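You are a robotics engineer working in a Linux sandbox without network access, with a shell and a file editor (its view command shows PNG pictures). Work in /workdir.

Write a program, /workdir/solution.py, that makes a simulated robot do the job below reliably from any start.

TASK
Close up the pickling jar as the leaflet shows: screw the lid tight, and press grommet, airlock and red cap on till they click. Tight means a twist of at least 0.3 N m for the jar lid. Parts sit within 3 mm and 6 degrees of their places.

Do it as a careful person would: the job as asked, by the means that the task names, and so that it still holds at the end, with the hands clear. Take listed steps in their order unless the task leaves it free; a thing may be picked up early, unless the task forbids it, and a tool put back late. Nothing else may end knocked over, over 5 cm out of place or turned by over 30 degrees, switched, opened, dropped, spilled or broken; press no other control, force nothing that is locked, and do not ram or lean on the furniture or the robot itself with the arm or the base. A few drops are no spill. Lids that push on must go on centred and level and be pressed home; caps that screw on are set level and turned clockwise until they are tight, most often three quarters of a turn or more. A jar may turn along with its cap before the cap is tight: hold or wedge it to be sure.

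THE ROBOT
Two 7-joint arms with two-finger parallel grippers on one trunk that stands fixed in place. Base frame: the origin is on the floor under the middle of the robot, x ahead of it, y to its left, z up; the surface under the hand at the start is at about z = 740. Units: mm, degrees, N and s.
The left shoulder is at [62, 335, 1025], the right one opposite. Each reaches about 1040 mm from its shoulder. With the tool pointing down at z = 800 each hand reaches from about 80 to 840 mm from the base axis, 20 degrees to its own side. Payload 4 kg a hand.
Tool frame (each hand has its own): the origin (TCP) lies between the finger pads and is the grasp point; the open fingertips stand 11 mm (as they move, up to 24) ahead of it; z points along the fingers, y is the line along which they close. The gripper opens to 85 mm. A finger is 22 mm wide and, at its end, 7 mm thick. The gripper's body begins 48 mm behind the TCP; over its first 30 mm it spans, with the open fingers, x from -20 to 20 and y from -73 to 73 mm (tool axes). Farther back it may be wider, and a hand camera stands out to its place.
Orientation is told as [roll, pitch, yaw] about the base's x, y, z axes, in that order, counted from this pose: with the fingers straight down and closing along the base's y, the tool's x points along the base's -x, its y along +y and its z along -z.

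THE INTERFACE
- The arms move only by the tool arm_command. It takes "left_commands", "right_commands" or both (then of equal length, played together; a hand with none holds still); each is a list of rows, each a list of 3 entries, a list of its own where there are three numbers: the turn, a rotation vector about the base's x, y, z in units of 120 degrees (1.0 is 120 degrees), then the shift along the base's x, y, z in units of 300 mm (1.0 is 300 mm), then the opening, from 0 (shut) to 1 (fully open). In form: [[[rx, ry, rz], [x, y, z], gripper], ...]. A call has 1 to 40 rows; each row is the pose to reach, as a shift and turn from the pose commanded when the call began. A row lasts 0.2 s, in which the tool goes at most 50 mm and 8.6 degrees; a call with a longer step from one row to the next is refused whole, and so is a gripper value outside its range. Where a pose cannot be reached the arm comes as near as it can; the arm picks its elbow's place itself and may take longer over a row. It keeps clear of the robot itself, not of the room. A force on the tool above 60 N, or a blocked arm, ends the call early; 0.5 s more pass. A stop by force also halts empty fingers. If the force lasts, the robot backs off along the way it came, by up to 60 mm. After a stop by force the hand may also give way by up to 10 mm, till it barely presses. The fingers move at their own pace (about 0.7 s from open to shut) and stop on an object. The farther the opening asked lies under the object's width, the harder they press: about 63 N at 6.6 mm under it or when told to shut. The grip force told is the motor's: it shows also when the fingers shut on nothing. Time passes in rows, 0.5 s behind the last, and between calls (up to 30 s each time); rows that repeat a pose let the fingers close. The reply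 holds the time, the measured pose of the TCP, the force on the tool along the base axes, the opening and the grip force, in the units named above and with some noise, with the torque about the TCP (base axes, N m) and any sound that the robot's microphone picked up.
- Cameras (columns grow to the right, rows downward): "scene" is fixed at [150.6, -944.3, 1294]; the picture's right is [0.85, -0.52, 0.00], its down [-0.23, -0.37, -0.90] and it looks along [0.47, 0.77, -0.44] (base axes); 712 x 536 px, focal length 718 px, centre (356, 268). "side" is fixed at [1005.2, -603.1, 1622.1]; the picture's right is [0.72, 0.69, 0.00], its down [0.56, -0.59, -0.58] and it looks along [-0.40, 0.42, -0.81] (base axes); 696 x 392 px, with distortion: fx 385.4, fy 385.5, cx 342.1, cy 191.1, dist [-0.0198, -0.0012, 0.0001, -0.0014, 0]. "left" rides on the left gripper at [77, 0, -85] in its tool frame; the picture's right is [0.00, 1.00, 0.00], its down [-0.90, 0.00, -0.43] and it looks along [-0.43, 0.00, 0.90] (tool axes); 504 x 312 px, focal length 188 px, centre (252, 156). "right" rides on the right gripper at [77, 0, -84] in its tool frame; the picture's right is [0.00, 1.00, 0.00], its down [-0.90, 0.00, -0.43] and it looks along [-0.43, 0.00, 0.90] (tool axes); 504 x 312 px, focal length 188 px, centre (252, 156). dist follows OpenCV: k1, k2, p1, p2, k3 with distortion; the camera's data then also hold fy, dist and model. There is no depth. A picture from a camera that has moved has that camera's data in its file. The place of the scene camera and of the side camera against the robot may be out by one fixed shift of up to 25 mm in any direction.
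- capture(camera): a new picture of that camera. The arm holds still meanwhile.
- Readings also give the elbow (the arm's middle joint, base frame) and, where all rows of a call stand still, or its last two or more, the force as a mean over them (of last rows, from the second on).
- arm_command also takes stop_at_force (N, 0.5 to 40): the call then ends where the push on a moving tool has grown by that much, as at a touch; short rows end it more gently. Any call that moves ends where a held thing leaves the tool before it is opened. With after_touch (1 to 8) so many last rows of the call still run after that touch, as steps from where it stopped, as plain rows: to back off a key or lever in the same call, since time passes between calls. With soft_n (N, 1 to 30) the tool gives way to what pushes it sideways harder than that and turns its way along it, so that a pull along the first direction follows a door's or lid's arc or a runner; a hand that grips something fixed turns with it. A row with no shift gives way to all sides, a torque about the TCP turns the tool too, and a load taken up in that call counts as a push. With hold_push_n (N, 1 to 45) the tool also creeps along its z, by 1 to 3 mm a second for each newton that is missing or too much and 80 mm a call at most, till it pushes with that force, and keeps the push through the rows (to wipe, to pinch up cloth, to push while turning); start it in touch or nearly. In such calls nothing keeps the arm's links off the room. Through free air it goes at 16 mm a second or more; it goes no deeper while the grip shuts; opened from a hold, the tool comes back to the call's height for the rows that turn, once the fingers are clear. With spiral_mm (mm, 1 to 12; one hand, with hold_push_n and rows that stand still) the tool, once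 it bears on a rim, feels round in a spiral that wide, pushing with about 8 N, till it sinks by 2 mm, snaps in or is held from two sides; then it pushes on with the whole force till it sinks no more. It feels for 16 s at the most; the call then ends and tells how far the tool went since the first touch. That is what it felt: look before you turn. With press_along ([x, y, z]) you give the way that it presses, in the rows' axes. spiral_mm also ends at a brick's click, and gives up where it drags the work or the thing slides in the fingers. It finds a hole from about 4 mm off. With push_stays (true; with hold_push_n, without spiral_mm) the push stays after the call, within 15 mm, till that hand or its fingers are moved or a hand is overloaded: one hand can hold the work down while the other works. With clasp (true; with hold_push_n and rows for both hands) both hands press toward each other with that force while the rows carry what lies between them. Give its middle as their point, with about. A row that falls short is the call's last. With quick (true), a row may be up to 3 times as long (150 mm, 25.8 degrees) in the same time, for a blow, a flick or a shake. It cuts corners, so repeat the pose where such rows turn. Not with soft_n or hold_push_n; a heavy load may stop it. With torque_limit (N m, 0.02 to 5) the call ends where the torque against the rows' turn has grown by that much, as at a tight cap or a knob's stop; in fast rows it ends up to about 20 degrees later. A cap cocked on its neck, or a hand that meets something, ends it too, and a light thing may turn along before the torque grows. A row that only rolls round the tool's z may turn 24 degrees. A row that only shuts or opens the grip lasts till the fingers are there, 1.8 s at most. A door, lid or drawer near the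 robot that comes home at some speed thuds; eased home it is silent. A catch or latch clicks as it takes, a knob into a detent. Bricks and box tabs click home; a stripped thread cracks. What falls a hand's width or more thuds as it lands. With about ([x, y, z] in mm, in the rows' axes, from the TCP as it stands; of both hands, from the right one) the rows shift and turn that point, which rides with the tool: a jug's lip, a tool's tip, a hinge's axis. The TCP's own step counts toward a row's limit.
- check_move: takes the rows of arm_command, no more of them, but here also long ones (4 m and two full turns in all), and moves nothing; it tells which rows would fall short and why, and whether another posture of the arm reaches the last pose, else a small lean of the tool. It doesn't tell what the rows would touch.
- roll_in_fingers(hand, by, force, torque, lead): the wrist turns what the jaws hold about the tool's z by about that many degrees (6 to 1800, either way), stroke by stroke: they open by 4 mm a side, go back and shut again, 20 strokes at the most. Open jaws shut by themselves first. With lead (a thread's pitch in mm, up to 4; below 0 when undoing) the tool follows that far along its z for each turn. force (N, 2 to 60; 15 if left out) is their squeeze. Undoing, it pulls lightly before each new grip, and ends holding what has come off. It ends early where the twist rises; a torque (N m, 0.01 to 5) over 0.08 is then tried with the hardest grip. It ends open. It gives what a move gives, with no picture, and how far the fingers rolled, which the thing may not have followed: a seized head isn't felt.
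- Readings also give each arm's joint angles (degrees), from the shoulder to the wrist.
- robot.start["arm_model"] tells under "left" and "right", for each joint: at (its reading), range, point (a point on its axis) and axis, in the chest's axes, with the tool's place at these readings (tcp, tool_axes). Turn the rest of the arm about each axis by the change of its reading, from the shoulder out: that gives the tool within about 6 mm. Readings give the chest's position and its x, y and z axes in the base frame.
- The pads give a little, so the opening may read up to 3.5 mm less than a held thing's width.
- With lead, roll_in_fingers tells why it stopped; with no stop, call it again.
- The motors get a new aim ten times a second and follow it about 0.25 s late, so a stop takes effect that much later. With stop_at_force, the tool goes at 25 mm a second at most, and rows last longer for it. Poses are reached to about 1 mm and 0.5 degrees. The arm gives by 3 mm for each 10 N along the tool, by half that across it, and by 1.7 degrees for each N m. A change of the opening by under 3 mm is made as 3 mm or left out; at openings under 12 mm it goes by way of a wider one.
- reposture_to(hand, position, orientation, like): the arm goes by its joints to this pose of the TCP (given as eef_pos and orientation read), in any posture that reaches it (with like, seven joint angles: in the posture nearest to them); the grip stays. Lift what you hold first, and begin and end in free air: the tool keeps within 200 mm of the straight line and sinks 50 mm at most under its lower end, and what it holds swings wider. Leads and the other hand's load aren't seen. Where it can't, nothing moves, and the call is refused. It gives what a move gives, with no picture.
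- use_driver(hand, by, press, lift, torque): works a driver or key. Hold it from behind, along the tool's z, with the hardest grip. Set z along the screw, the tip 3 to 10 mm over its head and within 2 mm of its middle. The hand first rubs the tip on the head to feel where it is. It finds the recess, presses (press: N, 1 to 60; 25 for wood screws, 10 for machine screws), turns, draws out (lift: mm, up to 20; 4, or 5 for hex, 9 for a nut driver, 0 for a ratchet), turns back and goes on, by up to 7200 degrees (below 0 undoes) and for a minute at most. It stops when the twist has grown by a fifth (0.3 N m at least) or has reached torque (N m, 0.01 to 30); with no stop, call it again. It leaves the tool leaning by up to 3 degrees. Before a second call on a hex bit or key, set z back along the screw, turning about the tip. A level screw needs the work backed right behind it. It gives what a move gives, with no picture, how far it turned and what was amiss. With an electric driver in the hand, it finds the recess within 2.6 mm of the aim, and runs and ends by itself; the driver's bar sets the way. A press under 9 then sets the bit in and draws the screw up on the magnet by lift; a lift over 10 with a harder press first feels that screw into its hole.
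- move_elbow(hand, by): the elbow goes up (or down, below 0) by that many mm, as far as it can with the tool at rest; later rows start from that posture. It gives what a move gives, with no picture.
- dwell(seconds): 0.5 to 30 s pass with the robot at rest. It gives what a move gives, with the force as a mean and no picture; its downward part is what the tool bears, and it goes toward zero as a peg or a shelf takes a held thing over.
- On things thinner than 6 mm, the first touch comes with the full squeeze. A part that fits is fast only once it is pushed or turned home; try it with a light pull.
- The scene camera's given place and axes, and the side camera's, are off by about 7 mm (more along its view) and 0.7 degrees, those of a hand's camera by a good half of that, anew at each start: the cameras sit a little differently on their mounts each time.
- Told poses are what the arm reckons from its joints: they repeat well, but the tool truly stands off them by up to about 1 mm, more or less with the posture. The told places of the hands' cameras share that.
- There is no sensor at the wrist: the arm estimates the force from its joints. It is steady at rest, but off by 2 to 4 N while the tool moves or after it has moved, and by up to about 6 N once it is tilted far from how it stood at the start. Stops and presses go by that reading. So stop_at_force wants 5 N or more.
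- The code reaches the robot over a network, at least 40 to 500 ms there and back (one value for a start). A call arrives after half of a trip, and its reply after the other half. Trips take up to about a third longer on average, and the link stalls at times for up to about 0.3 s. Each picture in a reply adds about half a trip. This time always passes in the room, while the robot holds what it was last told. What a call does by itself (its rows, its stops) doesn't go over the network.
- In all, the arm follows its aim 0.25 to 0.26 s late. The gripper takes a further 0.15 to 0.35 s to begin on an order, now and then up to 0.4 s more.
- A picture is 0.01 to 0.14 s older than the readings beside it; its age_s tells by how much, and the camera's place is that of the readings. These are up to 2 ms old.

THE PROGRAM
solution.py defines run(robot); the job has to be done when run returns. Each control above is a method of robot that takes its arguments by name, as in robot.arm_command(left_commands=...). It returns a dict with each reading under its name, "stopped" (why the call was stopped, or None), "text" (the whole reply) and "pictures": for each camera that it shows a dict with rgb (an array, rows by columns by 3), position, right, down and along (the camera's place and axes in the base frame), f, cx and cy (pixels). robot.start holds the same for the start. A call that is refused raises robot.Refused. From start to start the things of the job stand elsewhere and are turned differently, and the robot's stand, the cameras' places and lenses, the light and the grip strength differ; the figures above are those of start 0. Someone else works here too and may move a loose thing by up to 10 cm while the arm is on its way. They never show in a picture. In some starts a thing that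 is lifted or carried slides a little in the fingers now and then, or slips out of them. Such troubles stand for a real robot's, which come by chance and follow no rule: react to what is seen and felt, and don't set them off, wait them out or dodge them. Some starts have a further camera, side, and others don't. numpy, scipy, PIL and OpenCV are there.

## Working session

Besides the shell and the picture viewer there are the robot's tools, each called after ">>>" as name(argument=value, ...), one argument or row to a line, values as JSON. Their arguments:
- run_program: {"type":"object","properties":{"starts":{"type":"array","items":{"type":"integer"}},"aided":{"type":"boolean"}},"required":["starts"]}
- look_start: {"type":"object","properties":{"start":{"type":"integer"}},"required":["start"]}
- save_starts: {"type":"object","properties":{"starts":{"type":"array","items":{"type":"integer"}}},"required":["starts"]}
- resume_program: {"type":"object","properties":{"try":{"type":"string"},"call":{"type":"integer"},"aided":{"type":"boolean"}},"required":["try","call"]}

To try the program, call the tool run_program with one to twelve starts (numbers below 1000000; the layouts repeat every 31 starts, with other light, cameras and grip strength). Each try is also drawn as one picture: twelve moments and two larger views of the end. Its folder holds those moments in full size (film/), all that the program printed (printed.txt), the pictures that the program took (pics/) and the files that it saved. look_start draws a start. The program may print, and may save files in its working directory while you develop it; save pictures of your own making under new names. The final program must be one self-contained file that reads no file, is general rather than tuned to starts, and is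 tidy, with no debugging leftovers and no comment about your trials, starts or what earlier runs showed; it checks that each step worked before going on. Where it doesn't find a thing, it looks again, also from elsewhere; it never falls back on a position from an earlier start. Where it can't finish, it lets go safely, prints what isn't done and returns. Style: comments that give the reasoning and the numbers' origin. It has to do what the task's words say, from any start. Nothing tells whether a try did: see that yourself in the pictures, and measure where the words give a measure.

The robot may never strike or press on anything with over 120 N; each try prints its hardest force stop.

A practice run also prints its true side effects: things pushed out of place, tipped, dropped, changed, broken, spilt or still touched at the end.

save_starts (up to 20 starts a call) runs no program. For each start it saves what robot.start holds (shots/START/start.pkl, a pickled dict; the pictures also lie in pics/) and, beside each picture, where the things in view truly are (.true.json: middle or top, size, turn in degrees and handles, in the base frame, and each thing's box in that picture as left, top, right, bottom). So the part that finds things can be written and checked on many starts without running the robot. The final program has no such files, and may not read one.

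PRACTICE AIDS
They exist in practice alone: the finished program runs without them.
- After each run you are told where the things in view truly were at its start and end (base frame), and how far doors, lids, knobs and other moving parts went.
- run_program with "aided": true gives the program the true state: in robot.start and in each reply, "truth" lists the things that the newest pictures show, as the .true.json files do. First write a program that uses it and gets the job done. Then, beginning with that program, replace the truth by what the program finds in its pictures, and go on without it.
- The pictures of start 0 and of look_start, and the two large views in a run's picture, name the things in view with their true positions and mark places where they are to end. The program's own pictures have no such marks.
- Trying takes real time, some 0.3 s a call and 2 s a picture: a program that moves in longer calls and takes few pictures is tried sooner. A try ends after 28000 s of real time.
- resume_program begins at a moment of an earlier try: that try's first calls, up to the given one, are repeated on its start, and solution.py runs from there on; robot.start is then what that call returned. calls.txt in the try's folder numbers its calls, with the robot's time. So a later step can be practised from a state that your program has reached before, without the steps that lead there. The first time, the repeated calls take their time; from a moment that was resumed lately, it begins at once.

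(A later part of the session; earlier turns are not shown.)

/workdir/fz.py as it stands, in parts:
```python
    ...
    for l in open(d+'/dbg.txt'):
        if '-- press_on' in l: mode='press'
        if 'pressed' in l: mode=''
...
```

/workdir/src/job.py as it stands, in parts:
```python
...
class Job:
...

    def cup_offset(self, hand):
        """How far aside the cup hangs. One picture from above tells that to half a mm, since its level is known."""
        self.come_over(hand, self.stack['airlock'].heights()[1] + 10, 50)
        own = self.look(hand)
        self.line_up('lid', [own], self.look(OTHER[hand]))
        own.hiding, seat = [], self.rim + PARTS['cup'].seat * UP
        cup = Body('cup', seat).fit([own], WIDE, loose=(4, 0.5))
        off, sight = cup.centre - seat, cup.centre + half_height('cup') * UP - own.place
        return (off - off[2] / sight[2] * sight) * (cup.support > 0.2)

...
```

>>> run_program(
  starts=[476531,502594,719113,203116,156748,880101,594308,469673,746638,599809,901085,458392],
)

```text
start 476531: the program ran to its end; ended at 957 s after 366 calls; force stops 0; side effects: pk weight broken; picture: runs/030_start476531/film.png
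truly, at the start (base frame, mm): glass weight middle [586.0, -197.0, 751.0], turned -20.0 degrees; jar gasket middle [666.0, 107.0, 753.0], turned 165.0 degrees; float cup middle [536.0, -339.0, 750.0], turned -98.0 degrees; jar lid middle [573.0, -109.0, 757.0], turned -166.0 degrees; grommet middle [547.0, -317.0, 750.0], turned 48.0 degrees; airlock middle [753.0, -244.0, 757.0], turned -93.0 degrees; airlock cap middle [612.0, -413.0, 754.0], turned 142.0 degrees; spout middle [576.0, -675.0, 801.0], turned -90.0 degrees; inlet elbow middle [589.0, -735.0, 766.0], turned -90.0 degrees; carbon cartridge middle [685.0, -645.0, 785.0], turned -90.0 degrees; fittings board middle [595.0, -760.0, 751.0], turned -90.0 degrees; drain stopper middle [595.0, -790.0, 762.0], turned -90.0 degrees; mineral cartridge middle [695.0, -715.0, 785.0], turned -90.0 degrees; sediment cartridge middle [685.0, -785.0, 785.0], turned -90.0 degrees; tap knob middle [595.0, -840.0, 758.0], turned -90.0 degrees; airlock board middle [635.0, -401.0, 757.0], turned -97.0 degrees
truly, at the end (base frame, mm): glass weight middle [-4407.0, -13542.0, -60009.0], turned 153.0 degrees; jar gasket middle [666.0, 107.0, 753.0], turned 165.0 degrees; float cup middle [536.0, -339.0, 750.0], turned -98.0 degrees; jar lid middle [573.0, -109.0, 757.0], turned -166.0 degrees; grommet middle [547.0, -317.0, 750.0], turned 48.0 degrees; airlock middle [753.0, -244.0, 757.0], turned -93.0 degrees; airlock cap middle [612.0, -413.0, 754.0], turned 142.0 degrees; airlock board middle [635.0, -401.0, 757.0], turned -97.0 degrees; spout middle [576.0, -675.0, 801.0], turned -90.0 degrees; carbon cartridge middle [685.0, -645.0, 785.0], turned -90.0 degrees; inlet elbow middle [589.0, -735.0, 766.0], turned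 -90.0 degrees; fittings board middle [595.0, -760.0, 751.0], turned -90.0 degrees
glass weight: the glass weight slipped out of the fingers
glass weight: it is nowhere to be seen
glass weight: it is nowhere to be seen
glass weight: it is nowhere to be seen
glass weight: it is nowhere to be seen
glass weight: it is nowhere to be seen
glass weight: it is nowhere to be seen
glass weight: it is nowhere to be seen
glass weight: it is nowhere to be seen
glass weight: it is nowhere to be seen
Not done: glass weight, gasket, lid, grommet, airlock, float cup, red cap

start 502594: the program ran to its end; ended at 613 s after 347 calls; force stops 0; side effects: none; picture: runs/030_start502594/film.png
truly, at the start (base frame, mm): glass weight middle [590.0, -131.0, 751.0], turned -141.0 degrees; jar gasket middle [657.0, 276.0, 749.0], turned 150.0 degrees; float cup middle [535.0, -300.0, 756.0], turned 106.0 degrees; jar lid middle [759.0, 38.0, 762.0], turned -171.0 degrees; grommet middle [535.0, -398.0, 748.0], turned 107.0 degrees; airlock middle [640.0, -287.0, 765.0], turned -123.0 degrees; airlock cap middle [767.0, -184.0, 746.0], turned -63.0 degrees; pickling jar middle [700.0, -100.0, 797.0], turned -90.0 degrees; lid board middle [676.0, 146.0, 744.0], turned -90.0 degrees; spout middle [576.0, -625.0, 801.0], turned -90.0 degrees; airlock board middle [673.0, -336.0, 757.0], turned -92.0 degrees
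truly, at the end (base frame, mm): glass weight middle [700.0, -100.0, 843.0], turned -162.0 degrees; jar gasket middle [701.0, -100.0, 854.0], turned 105.0 degrees; float cup middle [699.0, -100.0, 914.0], turned 131.0 degrees; jar lid middle [700.0, -100.0, 860.0], turned -167.0 degrees; grommet middle [700.0, -100.0, 877.0], turned 150.0 degrees; airlock middle [700.0, -100.0, 901.0], turned -153.0 degrees; airlock cap middle [700.0, -100.0, 938.0], turned -110.0 degrees; spout middle [576.0, -625.0, 801.0], turned -90.0 degrees; airlock board middle [673.0, -336.0, 757.0], turned -92.0 degrees; inlet elbow middle [589.0, -685.0, 766.0], turned -90.0 degrees; carbon cartridge middle [685.0, -595.0, 785.0], turned -90.0 degrees; fittings board middle [595.0, -710.0, 751.0], turned -90.0 degrees; drain stopper middle [595.0, -740.0, 762.0], turned -90.0 degrees; mineral cartridge middle [695.0, -665.0, 785.0], turned -90.0 degrees
The jar is closed up.

start 719113: the program ran to its end; ended at 550 s after 294 calls; force stops 0; side effects: none; picture: runs/030_start719113/film.png
truly, at the start (base frame, mm): glass weight middle [631.0, 16.0, 759.0], turned 115.0 degrees; jar gasket middle [745.0, 264.0, 745.0], turned 54.0 degrees; float cup middle [771.0, -226.0, 756.0], turned -96.0 degrees; jar lid middle [563.0, -108.0, 757.0], turned -114.0 degrees; grommet middle [634.0, -326.0, 756.0], turned 29.0 degrees; airlock middle [697.0, -460.0, 757.0], turned 22.0 degrees; airlock cap middle [576.0, -358.0, 754.0], turned -119.0 degrees; airlock board middle [629.0, -331.0, 757.0], turned -79.0 degrees; spout middle [576.0, -625.0, 801.0], turned -90.0 degrees; lid board middle [657.0, 117.0, 744.0], turned -99.0 degrees; pickling jar middle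 [700.0, -100.0, 797.0], turned -90.0 degrees; carbon cartridge middle [685.0, -595.0, 785.0], turned -90.0 degrees; inlet elbow middle [589.0, -685.0, 766.0], turned -90.0 degrees; mineral cartridge middle [695.0, -665.0, 785.0], turned -90.0 degrees
truly, at the end (base frame, mm): glass weight middle [701.0, -100.0, 843.0], turned 108.0 degrees; jar gasket middle [700.0, -100.0, 854.0], turned 30.0 degrees; float cup middle [700.0, -100.0, 914.0], turned -123.0 degrees; jar lid middle [700.0, -100.0, 860.0], turned -127.0 degrees; grommet middle [700.0, -100.0, 877.0], turned 42.0 degrees; airlock middle [700.0, -100.0, 901.0], turned -152.0 degrees; airlock cap middle [700.0, -100.0, 938.0], turned -93.0 degrees; spout middle [576.0, -625.0, 801.0], turned -90.0 degrees; airlock board middle [629.0, -331.0, 757.0], turned -79.0 degrees; inlet elbow middle [589.0, -685.0, 766.0], turned -90.0 degrees; carbon cartridge middle [685.0, -595.0, 785.0], turned -90.0 degrees; fittings board middle [595.0, -710.0, 751.0], turned -90.0 degrees; drain stopper middle [595.0, -740.0, 762.0], turned -90.0 degrees; mineral cartridge middle [695.0, -665.0, 785.0], turned -90.0 degrees
The jar is closed up.

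start 203116: the program ran to its end; ended at 648 s after 344 calls; force stops 0; side effects: none; picture: runs/030_start203116/film.png
truly, at the start (base frame, mm): glass weight middle [565.0, 187.0, 757.0], turned -145.0 degrees; jar gasket middle [567.0, -94.0, 745.0], turned 51.0 degrees; float cup middle [717.0, -246.0, 750.0], turned -10.0 degrees; jar lid middle [733.0, 242.0, 765.0], turned -129.0 degrees; grommet middle [543.0, -348.0, 748.0], turned -2.0 degrees; airlock middle [721.0, -464.0, 765.0], turned 50.0 degrees; airlock cap middle [611.0, -297.0, 752.0], turned 178.0 degrees; spout middle [576.0, -625.0, 801.0], turned -90.0 degrees; carbon cartridge middle [685.0, -595.0, 785.0], turned -90.0 degrees; airlock board middle [696.0, -367.0, 757.0], turned -101.0 degrees; inlet elbow middle [589.0, -685.0, 766.0], turned -90.0 degrees; mineral cartridge middle [695.0, -665.0, 785.0], turned -90.0 degrees; lid board middle [673.0, 161.0, 744.0], turned -92.0 degrees; pickling jar middle [700.0, -100.0, 797.0], turned -90.0 degrees; fittings board middle [595.0, -710.0, 751.0], turned -90.0 degrees; drain stopper middle [595.0, -740.0, 762.0], turned -90.0 degrees
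truly, at the end (base frame, mm): glass weight middle [699.0, -100.0, 843.0], turned -144.0 degrees; jar gasket middle [700.0, -100.0, 854.0], turned 57.0 degrees; float cup middle [698.0, -101.0, 914.0], turned -35.0 degrees; jar lid middle [700.0, -100.0, 860.0], turned -160.0 degrees; grommet middle [700.0, -100.0, 877.0], turned 20.0 degrees; airlock middle [700.0, -100.0, 901.0], turned -146.0 degrees; airlock cap middle [700.0, -100.0, 938.0], turned -160.0 degrees; spout middle [576.0, -625.0, 801.0], turned -90.0 degrees; inlet elbow middle [589.0, -685.0, 766.0], turned -90.0 degrees; carbon cartridge middle [685.0, -595.0, 785.0], turned -90.0 degrees; airlock board middle [700.0, -361.0, 757.0], turned -99.0 degrees; fittings board middle [595.0, -710.0, 751.0], turned -90.0 degrees; drain stopper middle [595.0, -740.0, 762.0], turned -90.0 degrees; mineral cartridge middle [695.0, -665.0, 785.0], turned -90.0 degrees
glass weight: the glass weight slipped out of the fingers
The jar is closed up.

start 156748: the program ran to its end; ended at 590 s after 314 calls; force stops 0; side effects: none; picture: runs/030_start156748/film.png
truly, at the start (base frame, mm): glass weight middle [555.0, 140.0, 755.0], turned 32.0 degrees; jar gasket middle [580.0, -91.0, 745.0], turned 89.0 degrees; float cup middle [549.0, -252.0, 756.0], turned 51.0 degrees; jar lid middle [758.0, 46.0, 765.0], turned 105.0 degrees; grommet middle [552.0, -442.0, 748.0], turned -29.0 degrees; airlock middle [639.0, -293.0, 759.0], turned 166.0 degrees; airlock cap middle [716.0, -318.0, 752.0], turned -169.0 degrees; airlock board middle [714.0, -424.0, 757.0], turned -93.0 degrees; pickling jar middle [700.0, -150.0, 797.0], turned -90.0 degrees; spout middle [576.0,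 -675.0, 801.0], turned -90.0 degrees; carbon cartridge middle [685.0, -645.0, 785.0], turned -90.0 degrees
truly, at the end (base frame, mm): glass weight middle [701.0, -151.0, 843.0], turned 8.0 degrees; jar gasket middle [700.0, -150.0, 854.0], turned 96.0 degrees; float cup middle [700.0, -151.0, 914.0], turned 61.0 degrees; jar lid middle [700.0, -150.0, 860.0], turned 91.0 degrees; grommet middle [700.0, -150.0, 877.0], turned 15.0 degrees; airlock middle [700.0, -150.0, 901.0], turned -141.0 degrees; airlock cap middle [700.0, -150.0, 938.0], turned -167.0 degrees; spout middle [576.0, -675.0, 801.0], turned -90.0 degrees; airlock board middle [714.0, -424.0, 757.0], turned -93.0 degrees; carbon cartridge middle [685.0, -645.0, 785.0], turned -90.0 degrees; inlet elbow middle [589.0, -735.0, 766.0], turned -90.0 degrees; fittings board middle [595.0, -760.0, 751.0], turned -90.0 degrees
The jar is closed up.

start 880101: the program ran to its end; ended at 542 s after 285 calls; force stops 0; side effects: none; picture: runs/030_start880101/film.png
truly, at the start (base frame, mm): glass weight middle [672.0, 49.0, 756.0], turned 120.0 degrees; jar gasket middle [583.0, 219.0, 753.0], turned -106.0 degrees; float cup middle [642.0, -211.0, 756.0], turned 154.0 degrees; jar lid middle [752.0, 194.0, 765.0], turned -95.0 degrees; grommet middle [698.0, -399.0, 756.0], turned 11.0 degrees; airlock middle [606.0, -576.0, 757.0], turned -92.0 degrees; airlock cap middle [718.0, -290.0, 751.0], turned 67.0 degrees; pickling jar middle [700.0, -100.0, 797.0], turned -90.0 degrees; spout middle [576.0, -625.0, 801.0], turned -90.0 degrees; airlock board middle [650.0, -375.0, 757.0], turned -118.0 degrees; lid board middle [668.0, 172.0, 744.0], turned -91.0 degrees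; carbon cartridge middle [685.0, -595.0, 785.0], turned -90.0 degrees; inlet elbow middle [589.0, -685.0, 766.0], turned -90.0 degrees; mineral cartridge middle [695.0, -665.0, 785.0], turned -90.0 degrees
truly, at the end (base frame, mm): glass weight middle [700.0, -100.0, 843.0], turned 132.0 degrees; jar gasket middle [700.0, -100.0, 854.0], turned -111.0 degrees; float cup middle [700.0, -100.0, 914.0], turned 169.0 degrees; jar lid middle [700.0, -100.0, 860.0], turned -125.0 degrees; grommet middle [700.0, -100.0, 877.0], turned 37.0 degrees; airlock middle [700.0, -100.0, 901.0], turned 161.0 degrees; airlock cap middle [700.0, -100.0, 938.0], turned 77.0 degrees; spout middle [576.0, -625.0, 801.0], turned -90.0 degrees; airlock board middle [650.0, -375.0, 757.0], turned -118.0 degrees; inlet elbow middle [589.0, -685.0, 766.0], turned -90.0 degrees; carbon cartridge middle [685.0, -595.0, 785.0], turned -90.0 degrees; fittings board middle [595.0, -710.0, 751.0], turned -90.0 degrees; drain stopper middle [595.0, -740.0, 762.0], turned -90.0 degrees; mineral cartridge middle [695.0, -665.0, 785.0], turned -90.0 degrees; lid board middle [668.0, 172.0, 744.0], turned -91.0 degrees
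The jar is closed up.

start 594308: the program ran to its end; ended at 587 s after 298 calls; force stops 0; side effects: none; picture: runs/030_start594308/film.png
truly, at the start (base frame, mm): glass weight middle [552.0, 148.0, 759.0], turned -46.0 degrees; jar gasket middle [627.0, 271.0, 751.0], turned -120.0 degrees; float cup middle [767.0, -198.0, 756.0], turned -173.0 degrees; jar lid middle [719.0, 18.0, 761.0], turned 28.0 degrees; grommet middle [746.0, -479.0, 748.0], turned -1.0 degrees; airlock middle [558.0, -358.0, 757.0], turned -40.0 degrees; airlock cap middle [543.0, -206.0, 746.0], turned 170.0 degrees; airlock board middle [670.0, -330.0, 757.0], turned -90.0 degrees; spout middle [576.0, -625.0, 801.0], turned -90.0 degrees; pickling jar middle [700.0, -100.0, 797.0], turned -90.0 degrees
truly, at the end (base frame, mm): glass weight middle [699.0, -101.0, 843.0], turned -65.0 degrees; jar gasket middle [700.0, -100.0, 854.0], turned 176.0 degrees; float cup middle [700.0, -100.0, 914.0], turned 176.0 degrees; jar lid middle [700.0, -100.0, 860.0], turned 27.0 degrees; grommet middle [700.0, -100.0, 877.0], turned 41.0 degrees; airlock middle [700.0, -100.0, 901.0], turned 115.0 degrees; airlock cap middle [700.0, -100.0, 938.0], turned -176.0 degrees; spout middle [576.0, -625.0, 801.0], turned -90.0 degrees; airlock board middle [670.0, -330.0, 757.0], turned -90.0 degrees; inlet elbow middle [589.0, -685.0, 766.0], turned -90.0 degrees; carbon cartridge middle [685.0, -595.0, 785.0], turned -90.0 degrees; fittings board middle [595.0, -710.0, 751.0], turned -90.0 degrees; drain stopper middle [595.0, -740.0, 762.0], turned -90.0 degrees; mineral cartridge middle [695.0, -665.0, 785.0], turned -90.0 degrees; lid board middle [629.0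, 150.0, 744.0], turned -91.0 degrees
The jar is closed up.

start 469673: the program ran to its end; ended at 649 s after 295 calls; force stops 0; side effects: none; picture: runs/030_start469673/film.png
truly, at the start (base frame, mm): glass weight middle [625.0, 193.0, 751.0], turned 14.0 degrees; jar gasket middle [795.0, -100.0, 745.0], turned -123.0 degrees; float cup middle [601.0, -184.0, 756.0], turned -147.0 degrees; jar lid middle [592.0, -33.0, 764.0], turned -76.0 degrees; grommet middle [639.0, -548.0, 748.0], turned 138.0 degrees; airlock middle [547.0, -301.0, 757.0], turned -168.0 degrees; airlock cap middle [746.0, -576.0, 746.0], turned 39.0 degrees; spout middle [576.0, -725.0, 801.0], turned -90.0 degrees; airlock board middle [684.0, -414.0, 757.0], turned -94.0 degrees; carbon cartridge middle [685.0, -695.0, 785.0], turned -90.0 degrees; inlet elbow middle [589.0, -785.0, 766.0], turned -90.0 degrees; lid board middle [681.0, 46.0, 744.0], turned -77.0 degrees; mineral cartridge middle [695.0, -765.0, 785.0], turned -90.0 degrees; fittings board middle [595.0, -810.0, 751.0], turned -90.0 degrees
truly, at the end (base frame, mm): glass weight middle [700.0, -200.0, 843.0], turned -9.0 degrees; jar gasket middle [700.0, -200.0, 854.0], turned -121.0 degrees; float cup middle [700.0, -200.0, 914.0], turned -148.0 degrees; jar lid middle [700.0, -200.0, 860.0], turned -88.0 degrees; grommet middle [700.0, -200.0, 877.0], turned 80.0 degrees; airlock middle [700.0, -200.0, 901.0], turned -152.0 degrees; airlock cap middle [700.0, -200.0, 938.0], turned 82.0 degrees; airlock board middle [684.0, -414.0, 757.0], turned -94.0 degrees; spout middle [576.0, -725.0, 801.0], turned -90.0 degrees; pickling jar middle [700.0, -200.0, 797.0], turned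 -94.0 degrees; carbon cartridge middle [685.0, -695.0, 785.0], turned -90.0 degrees
The jar is closed up.

start 746638: the program ran to its end; ended at 625 s after 375 calls; force stops 0; side effects: none; picture: runs/030_start746638/film.png
truly, at the start (base frame, mm): glass weight middle [657.0, 287.0, 751.0], turned -120.0 degrees; jar gasket middle [590.0, 133.0, 753.0], turned -88.0 degrees; float cup middle [599.0, -127.0, 756.0], turned 35.0 degrees; jar lid middle [584.0, -26.0, 757.0], turned -33.0 degrees; grommet middle [645.0, -464.0, 756.0], turned 135.0 degrees; airlock middle [583.0, -383.0, 765.0], turned -163.0 degrees; airlock cap middle [715.0, -299.0, 754.0], turned -50.0 degrees; airlock board middle [649.0, -364.0, 757.0], turned -108.0 degrees; pickling jar middle [700.0, -100.0, 797.0], turned -90.0 degrees; lid board middle [659.0, 116.0, 744.0], turned -97.0 degrees; spout middle [576.0, -625.0, 801.0], turned -90.0 degrees
truly, at the end (base frame, mm): glass weight middle [699.0, -99.0, 843.0], turned -160.0 degrees; jar gasket middle [700.0, -101.0, 854.0], turned -109.0 degrees; float cup middle [699.0, -101.0, 914.0], turned 2.0 degrees; jar lid middle [700.0, -100.0, 860.0], turned -46.0 degrees; grommet middle [700.0, -100.0, 877.0], turned 173.0 degrees; airlock middle [700.0, -100.0, 901.0], turned -153.0 degrees; airlock cap middle [700.0, -100.0, 938.0], turned -21.0 degrees; spout middle [576.0, -625.0, 801.0], turned -90.0 degrees; airlock board middle [649.0, -364.0, 757.0], turned -108.0 degrees; inlet elbow middle [589.0, -685.0, 766.0], turned -90.0 degrees; carbon cartridge middle [685.0, -595.0, 785.0], turned -90.0 degrees; fittings board middle [595.0, -710.0, 751.0], turned -90.0 degrees; drain stopper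 middle [595.0, -740.0, 762.0], turned -90.0 degrees; mineral cartridge middle [695.0, -665.0, 785.0], turned -90.0 degrees
The jar is closed up.

start 599809: the program ran to its end; ended at 656 s after 310 calls; force stops 0; side effects: none; picture: runs/030_start599809/film.png
truly, at the start (base frame, mm): glass weight middle [575.0, -200.0, 751.0], turned -176.0 degrees; jar gasket middle [665.0, 268.0, 753.0], turned -12.0 degrees; float cup middle [730.0, -11.0, 750.0], turned 124.0 degrees; jar lid middle [600.0, 30.0, 761.0], turned 110.0 degrees; grommet middle [726.0, -209.0, 748.0], turned -42.0 degrees; airlock middle [523.0, -307.0, 757.0], turned 158.0 degrees; airlock cap middle [636.0, -470.0, 753.0], turned -125.0 degrees; pickling jar middle [700.0, -100.0, 797.0], turned -90.0 degrees; lid board middle [693.0, 166.0, 744.0], turned -86.0 degrees; spout middle [576.0, -625.0, 801.0], turned -90.0 degrees; airlock board middle [699.0, -377.0, 757.0], turned -93.0 degrees
truly, at the end (base frame, mm): glass weight middle [700.0, -100.0, 843.0], turned -167.0 degrees; jar gasket middle [700.0, -100.0, 854.0], turned -31.0 degrees; float cup middle [699.0, -101.0, 914.0], turned 0.0 degrees; jar lid middle [700.0, -100.0, 860.0], turned 95.0 degrees; grommet middle [700.0, -100.0, 877.0], turned -69.0 degrees; airlock middle [700.0, -100.0, 901.0], turned -150.0 degrees; airlock cap middle [700.0, -100.0, 938.0], turned -81.0 degrees; spout middle [576.0, -625.0, 801.0], turned -90.0 degrees; inlet elbow middle [589.0, -685.0, 766.0], turned -90.0 degrees; carbon cartridge middle [685.0, -595.0, 785.0], turned -90.0 degrees; airlock board middle [699.0, -377.0, 757.0], turned -93.0 degrees; fittings board middle [595.0, -710.0, 751.0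], turned -90.0 degrees; drain stopper middle [595.0, -740.0, 762.0], turned -90.0 degrees; mineral cartridge middle [695.0, -665.0, 785.0], turned -90.0 degrees
float cup: the fingers closed to 18 mm without it
The jar is closed up.

start 901085: the program ran to its end; ended at 543 s after 281 calls; force stops 0; side effects: none; picture: runs/030_start901085/film.png
truly, at the start (base frame, mm): glass weight middle [640.0, 130.0, 759.0], turned -137.0 degrees; jar gasket middle [722.0, -12.0, 752.0], turned 166.0 degrees; float cup middle [690.0, -212.0, 756.0], turned -76.0 degrees; jar lid middle [531.0, -25.0, 757.0], turned 59.0 degrees; grommet middle [661.0, -322.0, 756.0], turned 0.0 degrees; airlock middle [586.0, -223.0, 757.0], turned 155.0 degrees; airlock cap middle [576.0, -440.0, 754.0], turned -157.0 degrees; airlock board middle [659.0, -373.0, 757.0], turned -103.0 degrees; pickling jar middle [700.0, -100.0, 797.0], turned -90.0 degrees; spout middle [576.0, -625.0, 801.0], turned -90.0 degrees
truly, at the end (base frame, mm): glass weight middle [700.0, -101.0, 843.0], turned -157.0 degrees; jar gasket middle [700.0, -100.0, 854.0], turned -155.0 degrees; float cup middle [699.0, -102.0, 914.0], turned -61.0 degrees; jar lid middle [700.0, -100.0, 860.0], turned 53.0 degrees; grommet middle [700.0, -100.0, 877.0], turned 29.0 degrees; airlock middle [700.0, -100.0, 901.0], turned -164.0 degrees; airlock cap middle [700.0, -100.0, 938.0], turned -114.0 degrees; spout middle [576.0, -625.0, 801.0], turned -90.0 degrees; airlock board middle [659.0, -373.0, 757.0], turned -103.0 degrees; inlet elbow middle [589.0, -685.0, 766.0], turned -90.0 degrees; carbon cartridge middle [685.0, -595.0, 785.0], turned -90.0 degrees; fittings board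 middle [595.0, -710.0, 751.0], turned -90.0 degrees; drain stopper middle [595.0, -740.0, 762.0], turned -90.0 degrees; mineral cartridge middle [695.0, -665.0, 785.0], turned -90.0 degrees
The jar is closed up.

start 458392: the program ran to its end; ended at 646 s after 294 calls; force stops 0; side effects: none; picture: runs/030_start458392/film.png
truly, at the start (base frame, mm): glass weight middle [760.0, 17.0, 759.0], turned 179.0 degrees; jar gasket middle [551.0, 6.0, 749.0], turned -70.0 degrees; float cup middle [573.0, -102.0, 756.0], turned 98.0 degrees; jar lid middle [725.0, 149.0, 765.0], turned 4.0 degrees; grommet middle [690.0, -357.0, 756.0], turned -125.0 degrees; airlock middle [752.0, -193.0, 757.0], turned -151.0 degrees; airlock cap middle [663.0, -450.0, 754.0], turned -11.0 degrees; spout middle [576.0, -625.0, 801.0], turned -90.0 degrees; lid board middle [672.0, 119.0, 744.0], turned -93.0 degrees; pickling jar middle [700.0, -100.0, 797.0], turned -90.0 degrees; carbon cartridge middle [685.0, -595.0, 785.0], turned -90.0 degrees; airlock board middle [680.0, -364.0, 757.0], turned -101.0 degrees; inlet elbow middle [589.0, -685.0, 766.0], turned -90.0 degrees; mineral cartridge middle [695.0, -665.0, 785.0], turned -90.0 degrees; fittings board middle [595.0, -710.0, 751.0], turned -90.0 degrees; drain stopper middle [595.0, -740.0, 762.0], turned -90.0 degrees
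truly, at the end (base frame, mm): glass weight middle [698.0, -99.0, 843.0], turned 173.0 degrees; jar gasket middle [700.0, -100.0, 854.0], turned -78.0 degrees; float cup middle [701.0, -100.0, 914.0], turned 96.0 degrees; jar lid middle [700.0, -100.0, 860.0], turned -25.0 degrees; grommet middle [700.0, -100.0, 877.0], turned -90.0 degrees; airlock middle [700.0, -100.0, 901.0], turned -133.0 degrees; airlock cap middle [700.0, -100.0, 938.0], turned 32.0 degrees; spout middle [576.0, -625.0, 801.0], turned -90.0 degrees; airlock board middle [680.0, -364.0, 757.0], turned -101.0 degrees; inlet elbow middle [589.0, -685.0, 766.0], turned -90.0 degrees; carbon cartridge middle [685.0, -595.0, 785.0], turned -90.0 degrees; fittings board middle [595.0, -710.0, 751.0], turned -90.0 degrees; drain stopper middle [595.0, -740.0, 762.0], turned -90.0 degrees; mineral cartridge middle [695.0, -665.0, 785.0], turned -90.0 degrees
The jar is closed up.
```

```bash
cd /workdir
for s in 476531 203116; do echo == $s; grep -n -A45 "===== weight" runs/030_start$s/dbg.txt | sed -e 's/ Tz.*w / w /; s/ q \[[^]]*\]//' | cut -c1-210 | head -32; done
```

```text
== 476531
25:53s #19 ===== weight
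26-71s #20   . r 12 [559.7,-337.5,835.9] [-0.1,10.2,-165.4] F [0.9,-0.6,0.4] w 85.2 0.1 
27-74s #22   . r 12 [492.1,-86.2,835.1] [-0.1,10.2,-165.4] F [0.3,-0.7,0.0] w 85.2 0.0 
28-74s #23 located right 2 weight [585.1,-195.1,750.6] tilt 4.0 sup 0.73 
29-74s #24 grasp right cost 2.5 slant 10 lean 10 twist 0 open 29.5 w 15.5
30-78s #25   . r 9 [574.1,-198.5,825.4] [0.3,9.9,-164.9] F [0.3,-0.7,-0.5] w 29.6 0.0 
31-80s #27   . r 2 [577.4,-198.3,814.6] [-0.1,9.6,-165.0] F [0.3,-1.3,0.5] w 29.6 0.1 
32-82s #28   . r 8 [583.9,-197.2,775.9] [0.0,10.2,-164.9] F [1.2,-0.9,0.5] w 29.6 0.1 
33-83s #29   . r 1 [583.8,-197.1,775.7] [0.0,10.2,-164.9] F [0.9,-1.1,0.6] w 15.6 39.0 
34-83s #29 take True w 15.6 f 39.0 [-2.5,-0.0,25.2]
35-85s #30   . r 9 [656.9,-172.4,916.2] [-0.1,10.2,-151.9] F [0.9,-1.5,1.5] w the measured one'}
36-86s #31   . r 3 [656.8,-172.5,915.4] [0.0,10.2,-152.0] F [0.6,-1.0,1.3] w 0.0 31.3 {'heard': 'crash'}
37-86s #31 HEARD crash F [0.6,-1.0,1.3]
38-92s #32   . l 23 [645.0,-57.4,850.1] [1.9,84.9,122.1] F [-2.0,0.7,0.1] w 85.2 0.1 
39-92s #34 line_up neck rim [699.3,-150.5,854.2] true None side [0.0,0.0,0.0] sup 0.63 0.15
40-92s #34 TROUBLE in refit the glass weight slipped out of the fingers 
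41-94s #35   . r 1 [656.8,-172.5,915.4] [0.0,10.2,-152.0] F [-0.3,-1.0,0.0] w 22.8 0.0 
42-95s #36   . r 5 [650.9,-175.6,970.3] [0.0,10.3,-152.0] F [0.4,-0.7,1.1] w 22.8 0.0 
43-95s #36 -- retrieve
44-98s #37   . r 8 [699.5,-150.6,932.2] [0.0,-0.1,-163.9] F [0.9,-1.4,0.6] w 50.0 0.1 
45-98s #39 line_up neck rim [699.8,-150.3,854.4] true None side [0.0,0.0,0.0] sup 0.41 0.15
46-98s #39 inspect False neck [699.8,-150.3,842.9] tilt 0.0 sup 0.41 off [-0.0,0.0,0.5]
47-98s #39 -- survey
48-104s #40   . l 23 [389.4,435.1,980.0] [0.1,15.2,-180.0] F [-0.4,0.3,-0.1] w 85.2 0.1 
49-108s #41   . r 16 [390.3,-435.7,979.3] [0.0,14.9,179.8] F [0.2,0.1,-0.2] w 50.0 0.0 
50-111s #42   . r 12 [559.6,-239.5,985.2] [0.1,25.2,-179.6] F [0.8,0.4,0.2] w 50.0 0.0 
51-114s #44   . r 11 [559.7,-460.2,985.1] [0.1,25.1,180.0] F [0.1,0.1,0.5] w 50.0 0.0 
52-116s #46   . r 10 [390.3,-435.4,980.1] [-0.1,14.8,179.8] F [0.2,-0.6,-0.8] w 50.0 0.0 
53-120s #47   . l 18 [560.4,-20.0,984.9] [-0.1,24.8,179.8] F [-0.1,0.1,-0.3] w 85.2 0.0 
54-124s #49   . l 11 [559.9,200.5,985.4] [-0.1,24.9,179.8] F [-0.9,1.1,0.1] w 85.2 0.1 
55-127s #51   . l 13 [389.8,435.0,979.5] [0.1,15.2,-179.9] F [-1.0,0.1,0.3] w 85.2 0.1 
56-127s #51 -- survey
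== 203116
25:54s #19 ===== weight
26-70s #20   . r 19 [614.3,51.4,843.6] [-0.2,10.1,-133.8] F [-0.6,0.4,-1.0] w 85.3 0.0 
27-74s #22   . r 12 [426.1,232.3,843.2] [0.0,10.1,-133.9] F [0.8,-0.9,-1.0] w 85.3 0.0 
28-74s #23 located right 2 weight [563.2,185.3,756.2] tilt 13.6 sup 0.73 
29-74s #24 grasp right cost 3.1 slant 10 lean 20 twist 18 open 29.5 w 15.5
30-78s #25   . r 9 [540.9,173.7,827.4] [12.5,16.2,-113.4] F [0.6,-0.2,-1.1] w 29.9 0.1 
31-79s #27   . r 2 [544.7,176.1,818.0] [12.0,16.8,-113.5] F [1.5,-0.3,1.0] w 29.9 0.0 
32-81s #28   . r 8 [556.6,182.3,779.8] [12.0,16.7,-113.5] F [-0.7,0.5,0.7] w 29.9 0.0 
33-83s #29   . r 1 [556.5,182.3,779.9] [12.6,16.6,-113.4] F [-0.3,0.2,0.6] w 15.9 47.8 
34-83s #29 take True w 15.9 f 47.8 [-1.5,-0.0,24.7]
35-86s #30   . r 16 [639.9,-74.7,908.2] [1.0,11.8,-145.8] F [0.1,0.5,-1.5] w the measured one', 'heard': 'thud'}
36-86s #30 HEARD thud F [0.1,0.5,-1.5]
37-87s #31   . r 5 [655.4,-123.7,915.9] [-0.1,10.0,-151.8] F [0.1,0.4,0.5] w 0.0 38.6 
38-92s #32   . l 23 [644.0,-7.9,851.0] [1.9,84.9,122.1] F [-1.4,3.4,2.9] w 85.3 0.0 
39-92s #34 line_up neck rim [698.7,-100.7,854.6] true None side [-0.9,-0.3,0.1] sup 0.52 0.25
40-92s #34 TROUBLE in refit the glass weight slipped out of the fingers 
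41-94s #35   . r 1 [655.3,-123.7,915.9] [-0.1,10.0,-151.8] F [0.5,-0.3,-0.2] w 22.9 0.1 
42-96s #36   . r 5 [649.6,-126.8,971.3] [-0.1,10.0,-151.8] F [0.9,-0.2,-2.1] w 22.9 0.1 
43-96s #36 -- retrieve
44-99s #37   . r 8 [699.2,-100.5,931.7] [0.0,0.1,-160.1] F [-0.5,-0.2,-0.5] w 49.9 0.0 
45-99s #39 line_up neck rim [699.0,-100.1,855.0] true None side [-0.5,-0.1,0.3] sup 0.37 0.25
46-99s #39 inspect False neck [699.0,-100.1,843.5] tilt 0.0 sup 0.37 off [-0.0,0.0,0.5]
47-99s #39 -- survey
48-105s #40   . l 23 [390.1,435.7,980.9] [0.4,15.0,180.0] F [0.2,0.9,2.5] w 85.3 0.2 
49-109s #41   . r 17 [389.5,-435.3,980.4] [0.2,14.9,-179.9] F [0.1,-0.1,-1.0] w 49.9 0.0 
50-112s #42   . r 12 [560.5,-239.6,984.4] [0.1,25.0,179.9] F [-1.3,-1.1,-1.7] w 49.9 0.1 
51-115s #44   . r 11 [559.9,-460.3,984.6] [-0.1,25.0,-179.6] F [0.1,0.7,-0.5] w 49.9 0.0 
52-118s #46   . r 10 [390.1,-435.2,980.2] [0.1,14.9,180.0] F [-0.2,-0.1,0.4] w 49.9 0.0 
53-122s #47   . l 18 [559.8,-20.3,984.6] [-0.4,25.0,179.9] F [-1.2,0.8,2.6] w 85.3 0.2 
54-125s #49   . l 11 [559.9,199.9,984.5] [0.1,25.1,180.0] F [-1.5,0.4,2.3] w 85.3 0.1 
55-128s #51   . l 13 [390.5,435.3,980.7] [0.0,15.3,179.9] F [-0.6,0.9,1.8] w 85.3 0.1 
56-128s #51 found neck [699.0,-100.1,843.5] tilt 0.0 sup 0.00
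```

View /workdir/runs/030_start476531/film.png

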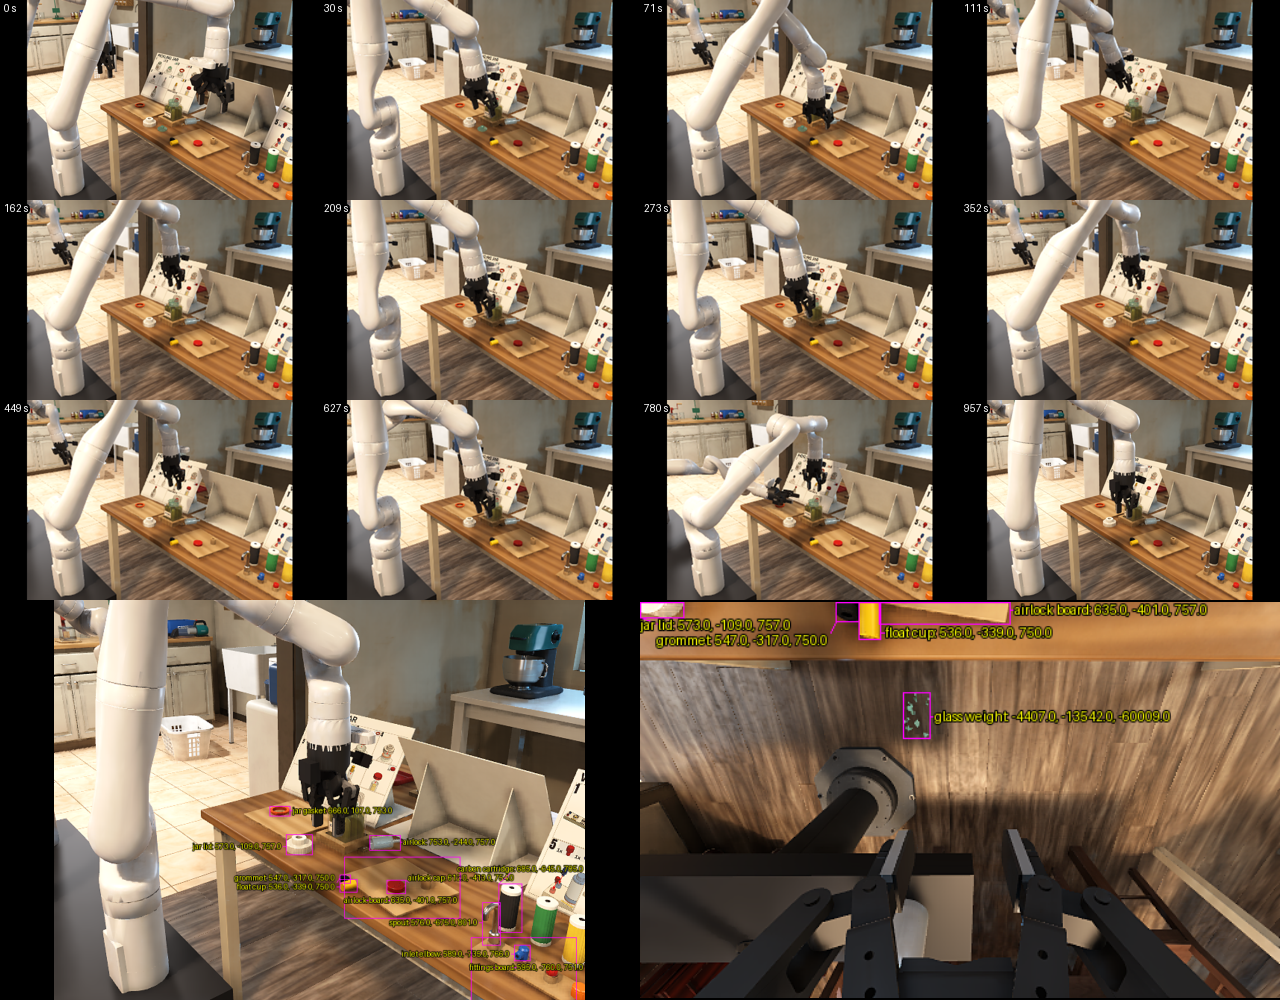

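```bash
cd /workdir && for f in runs/030_*/dbg.txt; do echo -n "$(basename $(dirname $f) | cut -c10-): "; grep -E "=====|HEARD|press_on|cup_offset" $f | sed -E 's/^[0-9]+s #[0-9]+ //; s/===== /|/; s/HEARD //; s/-- press_on/P/; s/cup_offset/off/; s/ None//; s/,-?0.0\]/]/' | tr '\n' ' ' | sed 's/|weight |gasket |lid //' ; echo; done | cut -c1-300; grep -h cpu runs/030_*/dbg.txt | awk '{printf "%s ", $NF}'; echo; grep -A28 "===== cup" runs/030_start599809/dbg.txt | sed -e 's/ Tz.*w / w /; s/ q \[[^]]*\]//' | cut -c1-170
```

```text
156748: |grommet P snap F [0.6,-0.2,13.6] |airlock P snap F [-3.4,-1.2,25.3] |cup off [1.3,1.9] off [-1.7,0.6] off [0.6,0.1] |cap P snap F [-2.3,0.3,22.1] 
203116: |weight thud F [0.1,0.5,-1.5] |gasket |lid |grommet P snap F [-1.2,-1.2,12.8] |airlock P snap F [-1.3,-1.7,32.9] |cup off [5.0,0.9] off [2.8,-0.4] off [0.8,-0.3] |cap P snap F [-0.3,-1.0,18.3] 
458392: |grommet P snap F [-4.1,-0.8,28.8] |airlock P snap F [-2.8,-0.5,27.9] |cup off [1.2,-0.4] |cap P snap F [-0.3,0.0,14.2] 
469673: |grommet P snap F [-1.4,-0.9,13.3] |airlock P snap F [-2.8,0.0,24.0] |cup off [1.0,0.5] |cap P snap F [-1.8,1.0,26.4] 
476531: |weight crash F [0.6,-1.0,1.3] 
502594: |grommet P snap F [-2.5,-0.7,27.1] |airlock P snap F [-3.2,-1.4,29.7] |cup off [0.6,0.2] |cap P snap F [-1.0,-0.6,16.2] 
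594308: |grommet P snap F [-0.5,2.3,29.3] |airlock P snap F [-2.3,1.3,38.4] |cup off [0.7,0.8] |cap P snap F [-2.8,0.1,20.0] 
599809: |grommet P snap F [-1.6,0.8,17.4] |airlock P snap F [-2.3,0.7,19.3] |cup off [-0.2,-0.8] |cap P snap F [-0.2,-0.4,20.0] 
719113: |grommet P snap F [-1.8,-1.0,26.7] |airlock P snap F [-1.8,-2.3,29.7] |cup off [0.4,0.0] |cap P snap F [-0.5,-2.5,28.3] 
746638: |grommet P snap F [-2.4,-0.2,11.9] |airlock P snap F [-2.1,-1.0,20.4] |cup off [-0.4,-0.3] |cap P snap F [-4.5,-0.8,15.1] 
880101: |grommet P snap F [-1.3,0.2,22.3] |airlock P snap F [-2.4,0.6,31.6] |cup off [0.7,0.3] |cap P snap F [-1.6,-1.1,13.3] 
901085: |grommet P snap F [-3.2,-2.5,26.7] |airlock P snap F [-2.0,-3.5,22.6] |cup off [0.4,-1.4] |cap P snap F [-2.4,-2.1,25.7] 
39 42 34 37 170 40 36 42 39 38 37 37 
475s #224 ===== cup
481s #225   . l 23 [390.6,435.4,980.0] [0.2,15.0,-179.9] F [1.3,1.4,0.1] w 85.3 0.2 
485s #226   . r 10 [579.7,-83.2,881.8] [0.1,25.0,-153.8] F [1.1,2.2,-2.1] w 85.3 0.1 
487s #228   . r 6 [580.5,-83.7,881.8] [0.2,25.0,-154.3] F [1.0,1.1,-1.0] w 85.3 0.0 
487s #229 located right 2 cup [729.0,-9.8,758.6] tilt 48.3 sup 0.56 open 0.38
493s #230   . r 16 [389.5,-435.2,979.8] [-0.1,14.9,-179.8] F [0.1,0.3,-0.9] w 85.3 0.1 
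493s #231 grasp left cost 6.3 slant 50 lean 23 twist -102 open 35 w 21
499s #232   . l 24 [701.0,2.7,832.1] [-22.2,5.6,48.9] F [0.7,2.3,0.3] w 35.3 0.0 
501s #234   . l 2 [701.1,-0.6,821.2] [-22.9,2.1,49.0] F [1.3,1.8,-2.5] w 35.3 0.0 
503s #235   . l 9 [712.1,-13.2,784.9] [-22.9,2.1,49.0] F [1.8,1.7,-0.8] w 35.3 0.1 
504s #236   . l 1 [712.0,-13.1,784.6] [-22.9,2.6,49.0] F [2.2,1.2,-0.6] w 18.1 0.0 
506s #237   . l 1 [712.0,-13.1,784.7] [-22.9,2.6,49.0] F [2.3,1.1,-0.5] w 31.3 0.1 
507s #238   . l 5 [697.2,3.3,835.4] [-22.9,2.6,49.0] F [0.2,0.9,-0.7] w 31.3 0.0 
507s #238 TROUBLE in close_on the fingers closed to 18 mm without it 
514s #239   . l 20 [733.8,133.2,841.8] [-0.2,9.9,152.6] F [0.9,0.8,-1.4] w 85.3 0.1 
517s #241   . l 11 [575.1,-33.2,829.6] [-0.2,24.7,152.6] F [0.6,3.0,-1.6] w 85.3 0.1 
517s #242 located left 2 cup [728.5,-10.8,750.3] tilt 92.5 sup 0.58 open 0.09
517s #243 grasp left cost 5.5 slant 90 lean 15 twist 62 open 35 w 21
522s #244   . l 18 [731.6,13.3,818.2] [15.2,0.0,-144.0] F [1.1,2.1,-1.5] w 34.9 0.1 
523s #246   . l 2 [733.5,12.2,807.8] [15.2,0.0,-143.5] F [1.6,1.6,-0.9] w 34.9 0.1 
526s #247   . l 8 [739.0,2.4,769.6] [15.1,0.0,-143.5] F [-0.5,2.5,-1.6] w 34.9 0.0 
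527s #248   . l 1 [739.1,2.2,770.0] [14.6,-0.1,-143.5] F [0.6,1.9,-2.0] w 20.4 16.4 
527s #248 take True w 20.4 f 16.4 [-16.4,-0.0,20.3]
534s #249   . l 27 [644.9,-63.2,997.5] [140.7,89.8,-74.0] F [0.8,1.4,-1.8] w 20.4 16.4 
540s #250   . r 23 [645.2,-193.5,904.1] [1.1,85.2,-119.1] F [-0.3,2.6,-3.0] w 85.3 0.2 
540s #252 line_up lid rim [699.0,-100.3,854.9] true None side [0.0,0.0,0.0] sup 0.03 0.12
540s #252 refit 2 cup [661.3,-74.4,983.6] tilt 9.6 sup 0.49 tool [-14.1,0.0,19.9] 80.6
543s #253   . l 7 [684.2,-90.8,984.0] [0.5,80.6,146.0] F [2.6,-1.0,-1.4] w 20.4 16.1 
543s #255 line_up lid rim [699.0,-100.3,854.9] true None side [0.0,0.0,0.0] sup 0.03 0.11
```

```bash
cd /workdir && grep -hE "TROUBLE|untwist|put_down|hand_over|lift_off|out of reach|blocked" runs/030_*/dbg.txt | sed -E 's/^[0-9]+s #[0-9]+ //' | cut -c1-90 | sort | uniq -c | sort -rn | head -20; for f in runs/030_*/dbg.txt; do echo -n "$(basename $(dirname $f) | cut -c10-): "; grep -B9 "tight True" $f | grep -oE "Tz [-0-9.]+" | awk '{printf "%s ", $2}'; grep -c "tight False" $f; done
```

```text
     20 -- untwist right
      9 TROUBLE in search it is nowhere to be seen 
      6 -- untwist left
      2 TROUBLE in refit the glass weight slipped out of the fingers 
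      2 -- hand_over
      1 TROUBLE in close_on the fingers closed to 18 mm without it 
156748: 0.08 0.15 0.11 0.36 0.7 0.72 0.02 -0.04 -0.12 0
203116: 0.54 0.65 0.9 0.57 0.88 0.88 -0.01 0.0 -0.03 0
458392: 0.4 0.65 0.55 0.67 0.8 0.79 -0.06 -0.13 -0.22 0
469673: 0.28 0.66 0.78 0.57 0.88 0.7 0.1 0.07 0.26 0
476531: 0
502594: 0.83 0.44 0.81 0.26 1.11 1.03 -0.24 -0.29 -0.15 1
594308: 0.6 0.47 0.69 0.7 0.93 0.79 0.08 0.04 0.04 0
599809: 0.11 0.34 0.78 0.43 0.72 0.62 0.03 -0.03 0.07 0
719113: 0.18 0.81 0.38 0.51 1.05 0.87 0.02 -0.07 -0.11 0
746638: -0.04 -0.05 0.21 0.41 0.86 0.65 -0.13 -0.16 -0.2 2
880101: 0.04 0.04 0.19 0.4 0.57 0.51 -0.01 -0.2 -0.19 0
901085: 0.18 0.27 0.2 0.37 0.73 0.75 0.07 -0.01 0.01 0
```

```bash
cd /workdir && for f in runs/030_*/dbg.txt; do echo -n "$(basename $(dirname $f) | cut -c10-): "; grep -E "=====|line_up" $f | sed -E 's/^[0-9]+s #[0-9]+ //; s/===== /|/; s/line_up \w+ rim //; s/ true.*//' | awk '/^\|/{if(l)printf "%s ",l; printf "%s",substr($0,1,5); l=""; next}{l=$0}END{print l}'; done | cut -c1-220; grep -h mounts runs/030_*/dbg.txt | cut -d' ' -f5; grep -A60 "===== cup" runs/030_start203116/dbg.txt | grep -vE "^\S+ \S+   \." | cut -c1-150
```

```text
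156748: |weig[699.4,-150.4,854.2] |gask[699.7,-151.1,854.6] |lid[699.9,-151.0,851.0] |grom[699.6,-150.9,854.4] |airl[699.6,-150.9,854.4] |cup[699.5,-151.1,854.5] |cap[699.6,-150.9,854.7]
203116: |weig[698.6,-99.7,855.2] |gask[698.8,-100.5,854.8] |lid[698.1,-100.9,853.1] |grom[698.1,-100.6,855.6] |airl[698.1,-100.6,854.8] |cup[697.2,-100.6,856.3] |cap[697.6,-100.6,855.8]
458392: |weig[699.8,-101.1,852.7] |gask[699.9,-101.1,853.7] |lid[699.8,-100.0,854.0] |grom[698.9,-101.1,853.7] |airl[699.6,-101.0,852.9] |cup[698.9,-101.1,853.2] |cap[699.3,-101.2,853.0]
469673: |weig[699.9,-200.6,853.7] |gask[699.4,-199.8,855.2] |lid[699.4,-199.8,855.2] |grom[699.2,-199.6,854.1] |airl[699.4,-200.6,853.8] |cup[698.8,-201.0,854.2] |cap[699.2,-201.1,854.0]
476531: |weig[700.0,-150.1,854.4]
502594: |weig[698.9,-100.2,854.8] |gask[698.8,-100.5,855.2] |lid[697.4,-100.4,851.4] |grom[698.3,-100.2,855.1] |airl[698.8,-101.2,853.6] |cup[698.2,-100.4,854.9] |cap[698.1,-100.5,854.8]
594308: |weig[699.1,-100.5,854.8] |gask[699.1,-100.0,855.9] |lid[699.1,-100.0,855.9] |grom[699.0,-100.8,854.9] |airl[700.2,-100.6,855.2] |cup[698.8,-100.8,855.1] |cap[699.0,-100.4,855.0]
599809: |weig[699.5,-100.4,853.5] |gask[698.8,-100.5,855.4] |lid[698.4,-101.1,854.5] |grom[698.9,-100.2,856.8] |airl[699.0,-100.3,854.9] |cup[699.0,-100.6,854.3] |cap[698.9,-100.7,854.4]
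719113: |weig[700.1,-100.4,852.7] |gask[698.7,-99.5,854.8] |lid[699.5,-100.2,855.5] |grom[699.6,-100.2,853.6] |airl[700.1,-101.0,852.2] |cup[699.3,-100.1,852.8] |cap[699.7,-100.4,852.4]
746638: |weig[699.6,-99.1,854.1] |gask[699.1,-100.2,853.4] |lid[698.8,-100.8,853.1] |grom[699.1,-100.6,853.7] |airl[699.6,-100.1,852.9] |cup[698.1,-100.9,853.4] |cap[698.6,-100.5,853.2]
880101: |weig[698.9,-100.7,853.6] |gask[699.4,-100.8,854.1] |lid[699.9,-100.2,851.0] |grom[698.5,-100.7,854.1] |airl[698.6,-101.2,853.0] |cup[698.1,-100.9,854.1] |cap[698.6,-100.9,853.9]
901085: |weig[699.0,-99.9,854.5] |gask[699.1,-100.3,855.8] |lid[699.1,-100.3,855.8] |grom[698.4,-100.1,855.0] |airl[698.8,-100.2,854.3] |cup[698.3,-100.2,854.9] |cap[698.1,-100.3,854.7]
[0.9,1.6,-5.4,0.6,-0.1,0.5]
[-0.0,-1.9,0.3,0.1,-0.6,-0.2]
[3.3,-0.9,0.2,0.1,-0.1,0.0]
[1.4,0.5,-3.8,-0.3,0.1,-0.1]
[2.8,1.1,-4.9,-0.1,-0.3,0.2]
[-6.2,1.7,3.5,0.3,-0.0,-0.4]
[3.1,3.6,-4.6,0.2,-0.5,0.3]
[-3.5,-3.8,5.3,0.0,0.1,-0.2]
[2.1,1.1,-1.9,0.2,-0.3,0.3]
[-2.3,-0.2,-1.4,-0.1,-0.3,-0.0]
[-2.7,0.8,0.8,0.5,0.1,0.3]
[2.9,4.8,-5.3,0.2,-0.2,-0.1]
497s #257 ===== cup
509s #262 located right 2 cup [715.2,-244.5,748.5] tilt 87.3 sup 0.48 open 0.11
509s #263 grasp right cost 6.8 slant 100 lean 10 twist 69 open 35 w 21
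520s #268 take True w 20.9 f 17.8 [-15.7,-0.0,15.1]
530s #272 line_up lid rim [698.1,-100.6,854.8] true None side [-1.1,-0.7,0.0] sup 0.00 0.31
530s #272 refit 2 cup [654.6,-123.3,983.3] tilt 14.7 sup 0.48 tool [-12.6,-0.0,12.3] 85.1
533s #275 line_up lid rim [698.1,-100.6,854.8] true None side [-1.2,-0.7,-0.2] sup 0.00 0.39
533s #275 refit 2 cup [697.9,-100.5,967.8] tilt 0.6 sup 0.56 tool [-11.8,0.0,11.5] 84.8
540s #279 set_in cup gap 26.7 F [-0.6,-2.6,1.1]
550s #285 line_up lid rim [697.6,-100.3,856.1] true None side [-1.6,-0.9,0.3] sup 0.67 0.39
550s #285 inspect True lid [697.6,-100.3,861.1] tilt 0.0 sup 0.67 off [0.0,0.0,-53.5]
552s #288 line_up lid rim [697.6,-100.4,856.3] true None side [-1.6,-0.9,0.3] sup 0.65 0.42
552s #288 cup_offset [5.0,0.9,0.0] None
568s #297 line_up lid rim [697.2,-100.3,856.5] true None side [-1.8,-1.0,0.4] sup 0.62 0.38
568s #297 cup_offset [2.8,-0.4,0.0] None
580s #305 line_up lid rim [697.2,-100.6,856.3] true None side [-1.9,-1.2,0.4] sup 0.56 0.38
580s #305 cup_offset [0.8,-0.3,0.0] None
580s #305 ===== cap
593s #310 located right 2 cap [609.8,-294.8,750.4] tilt 17.0 sup 0.63 
593s #311 grasp right cost 4.8 slant 10 lean 27 twist 3 open 55 w 41
603s #316 take True w 40.3 f 47.8 [-2.2,-0.0,20.5]
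```

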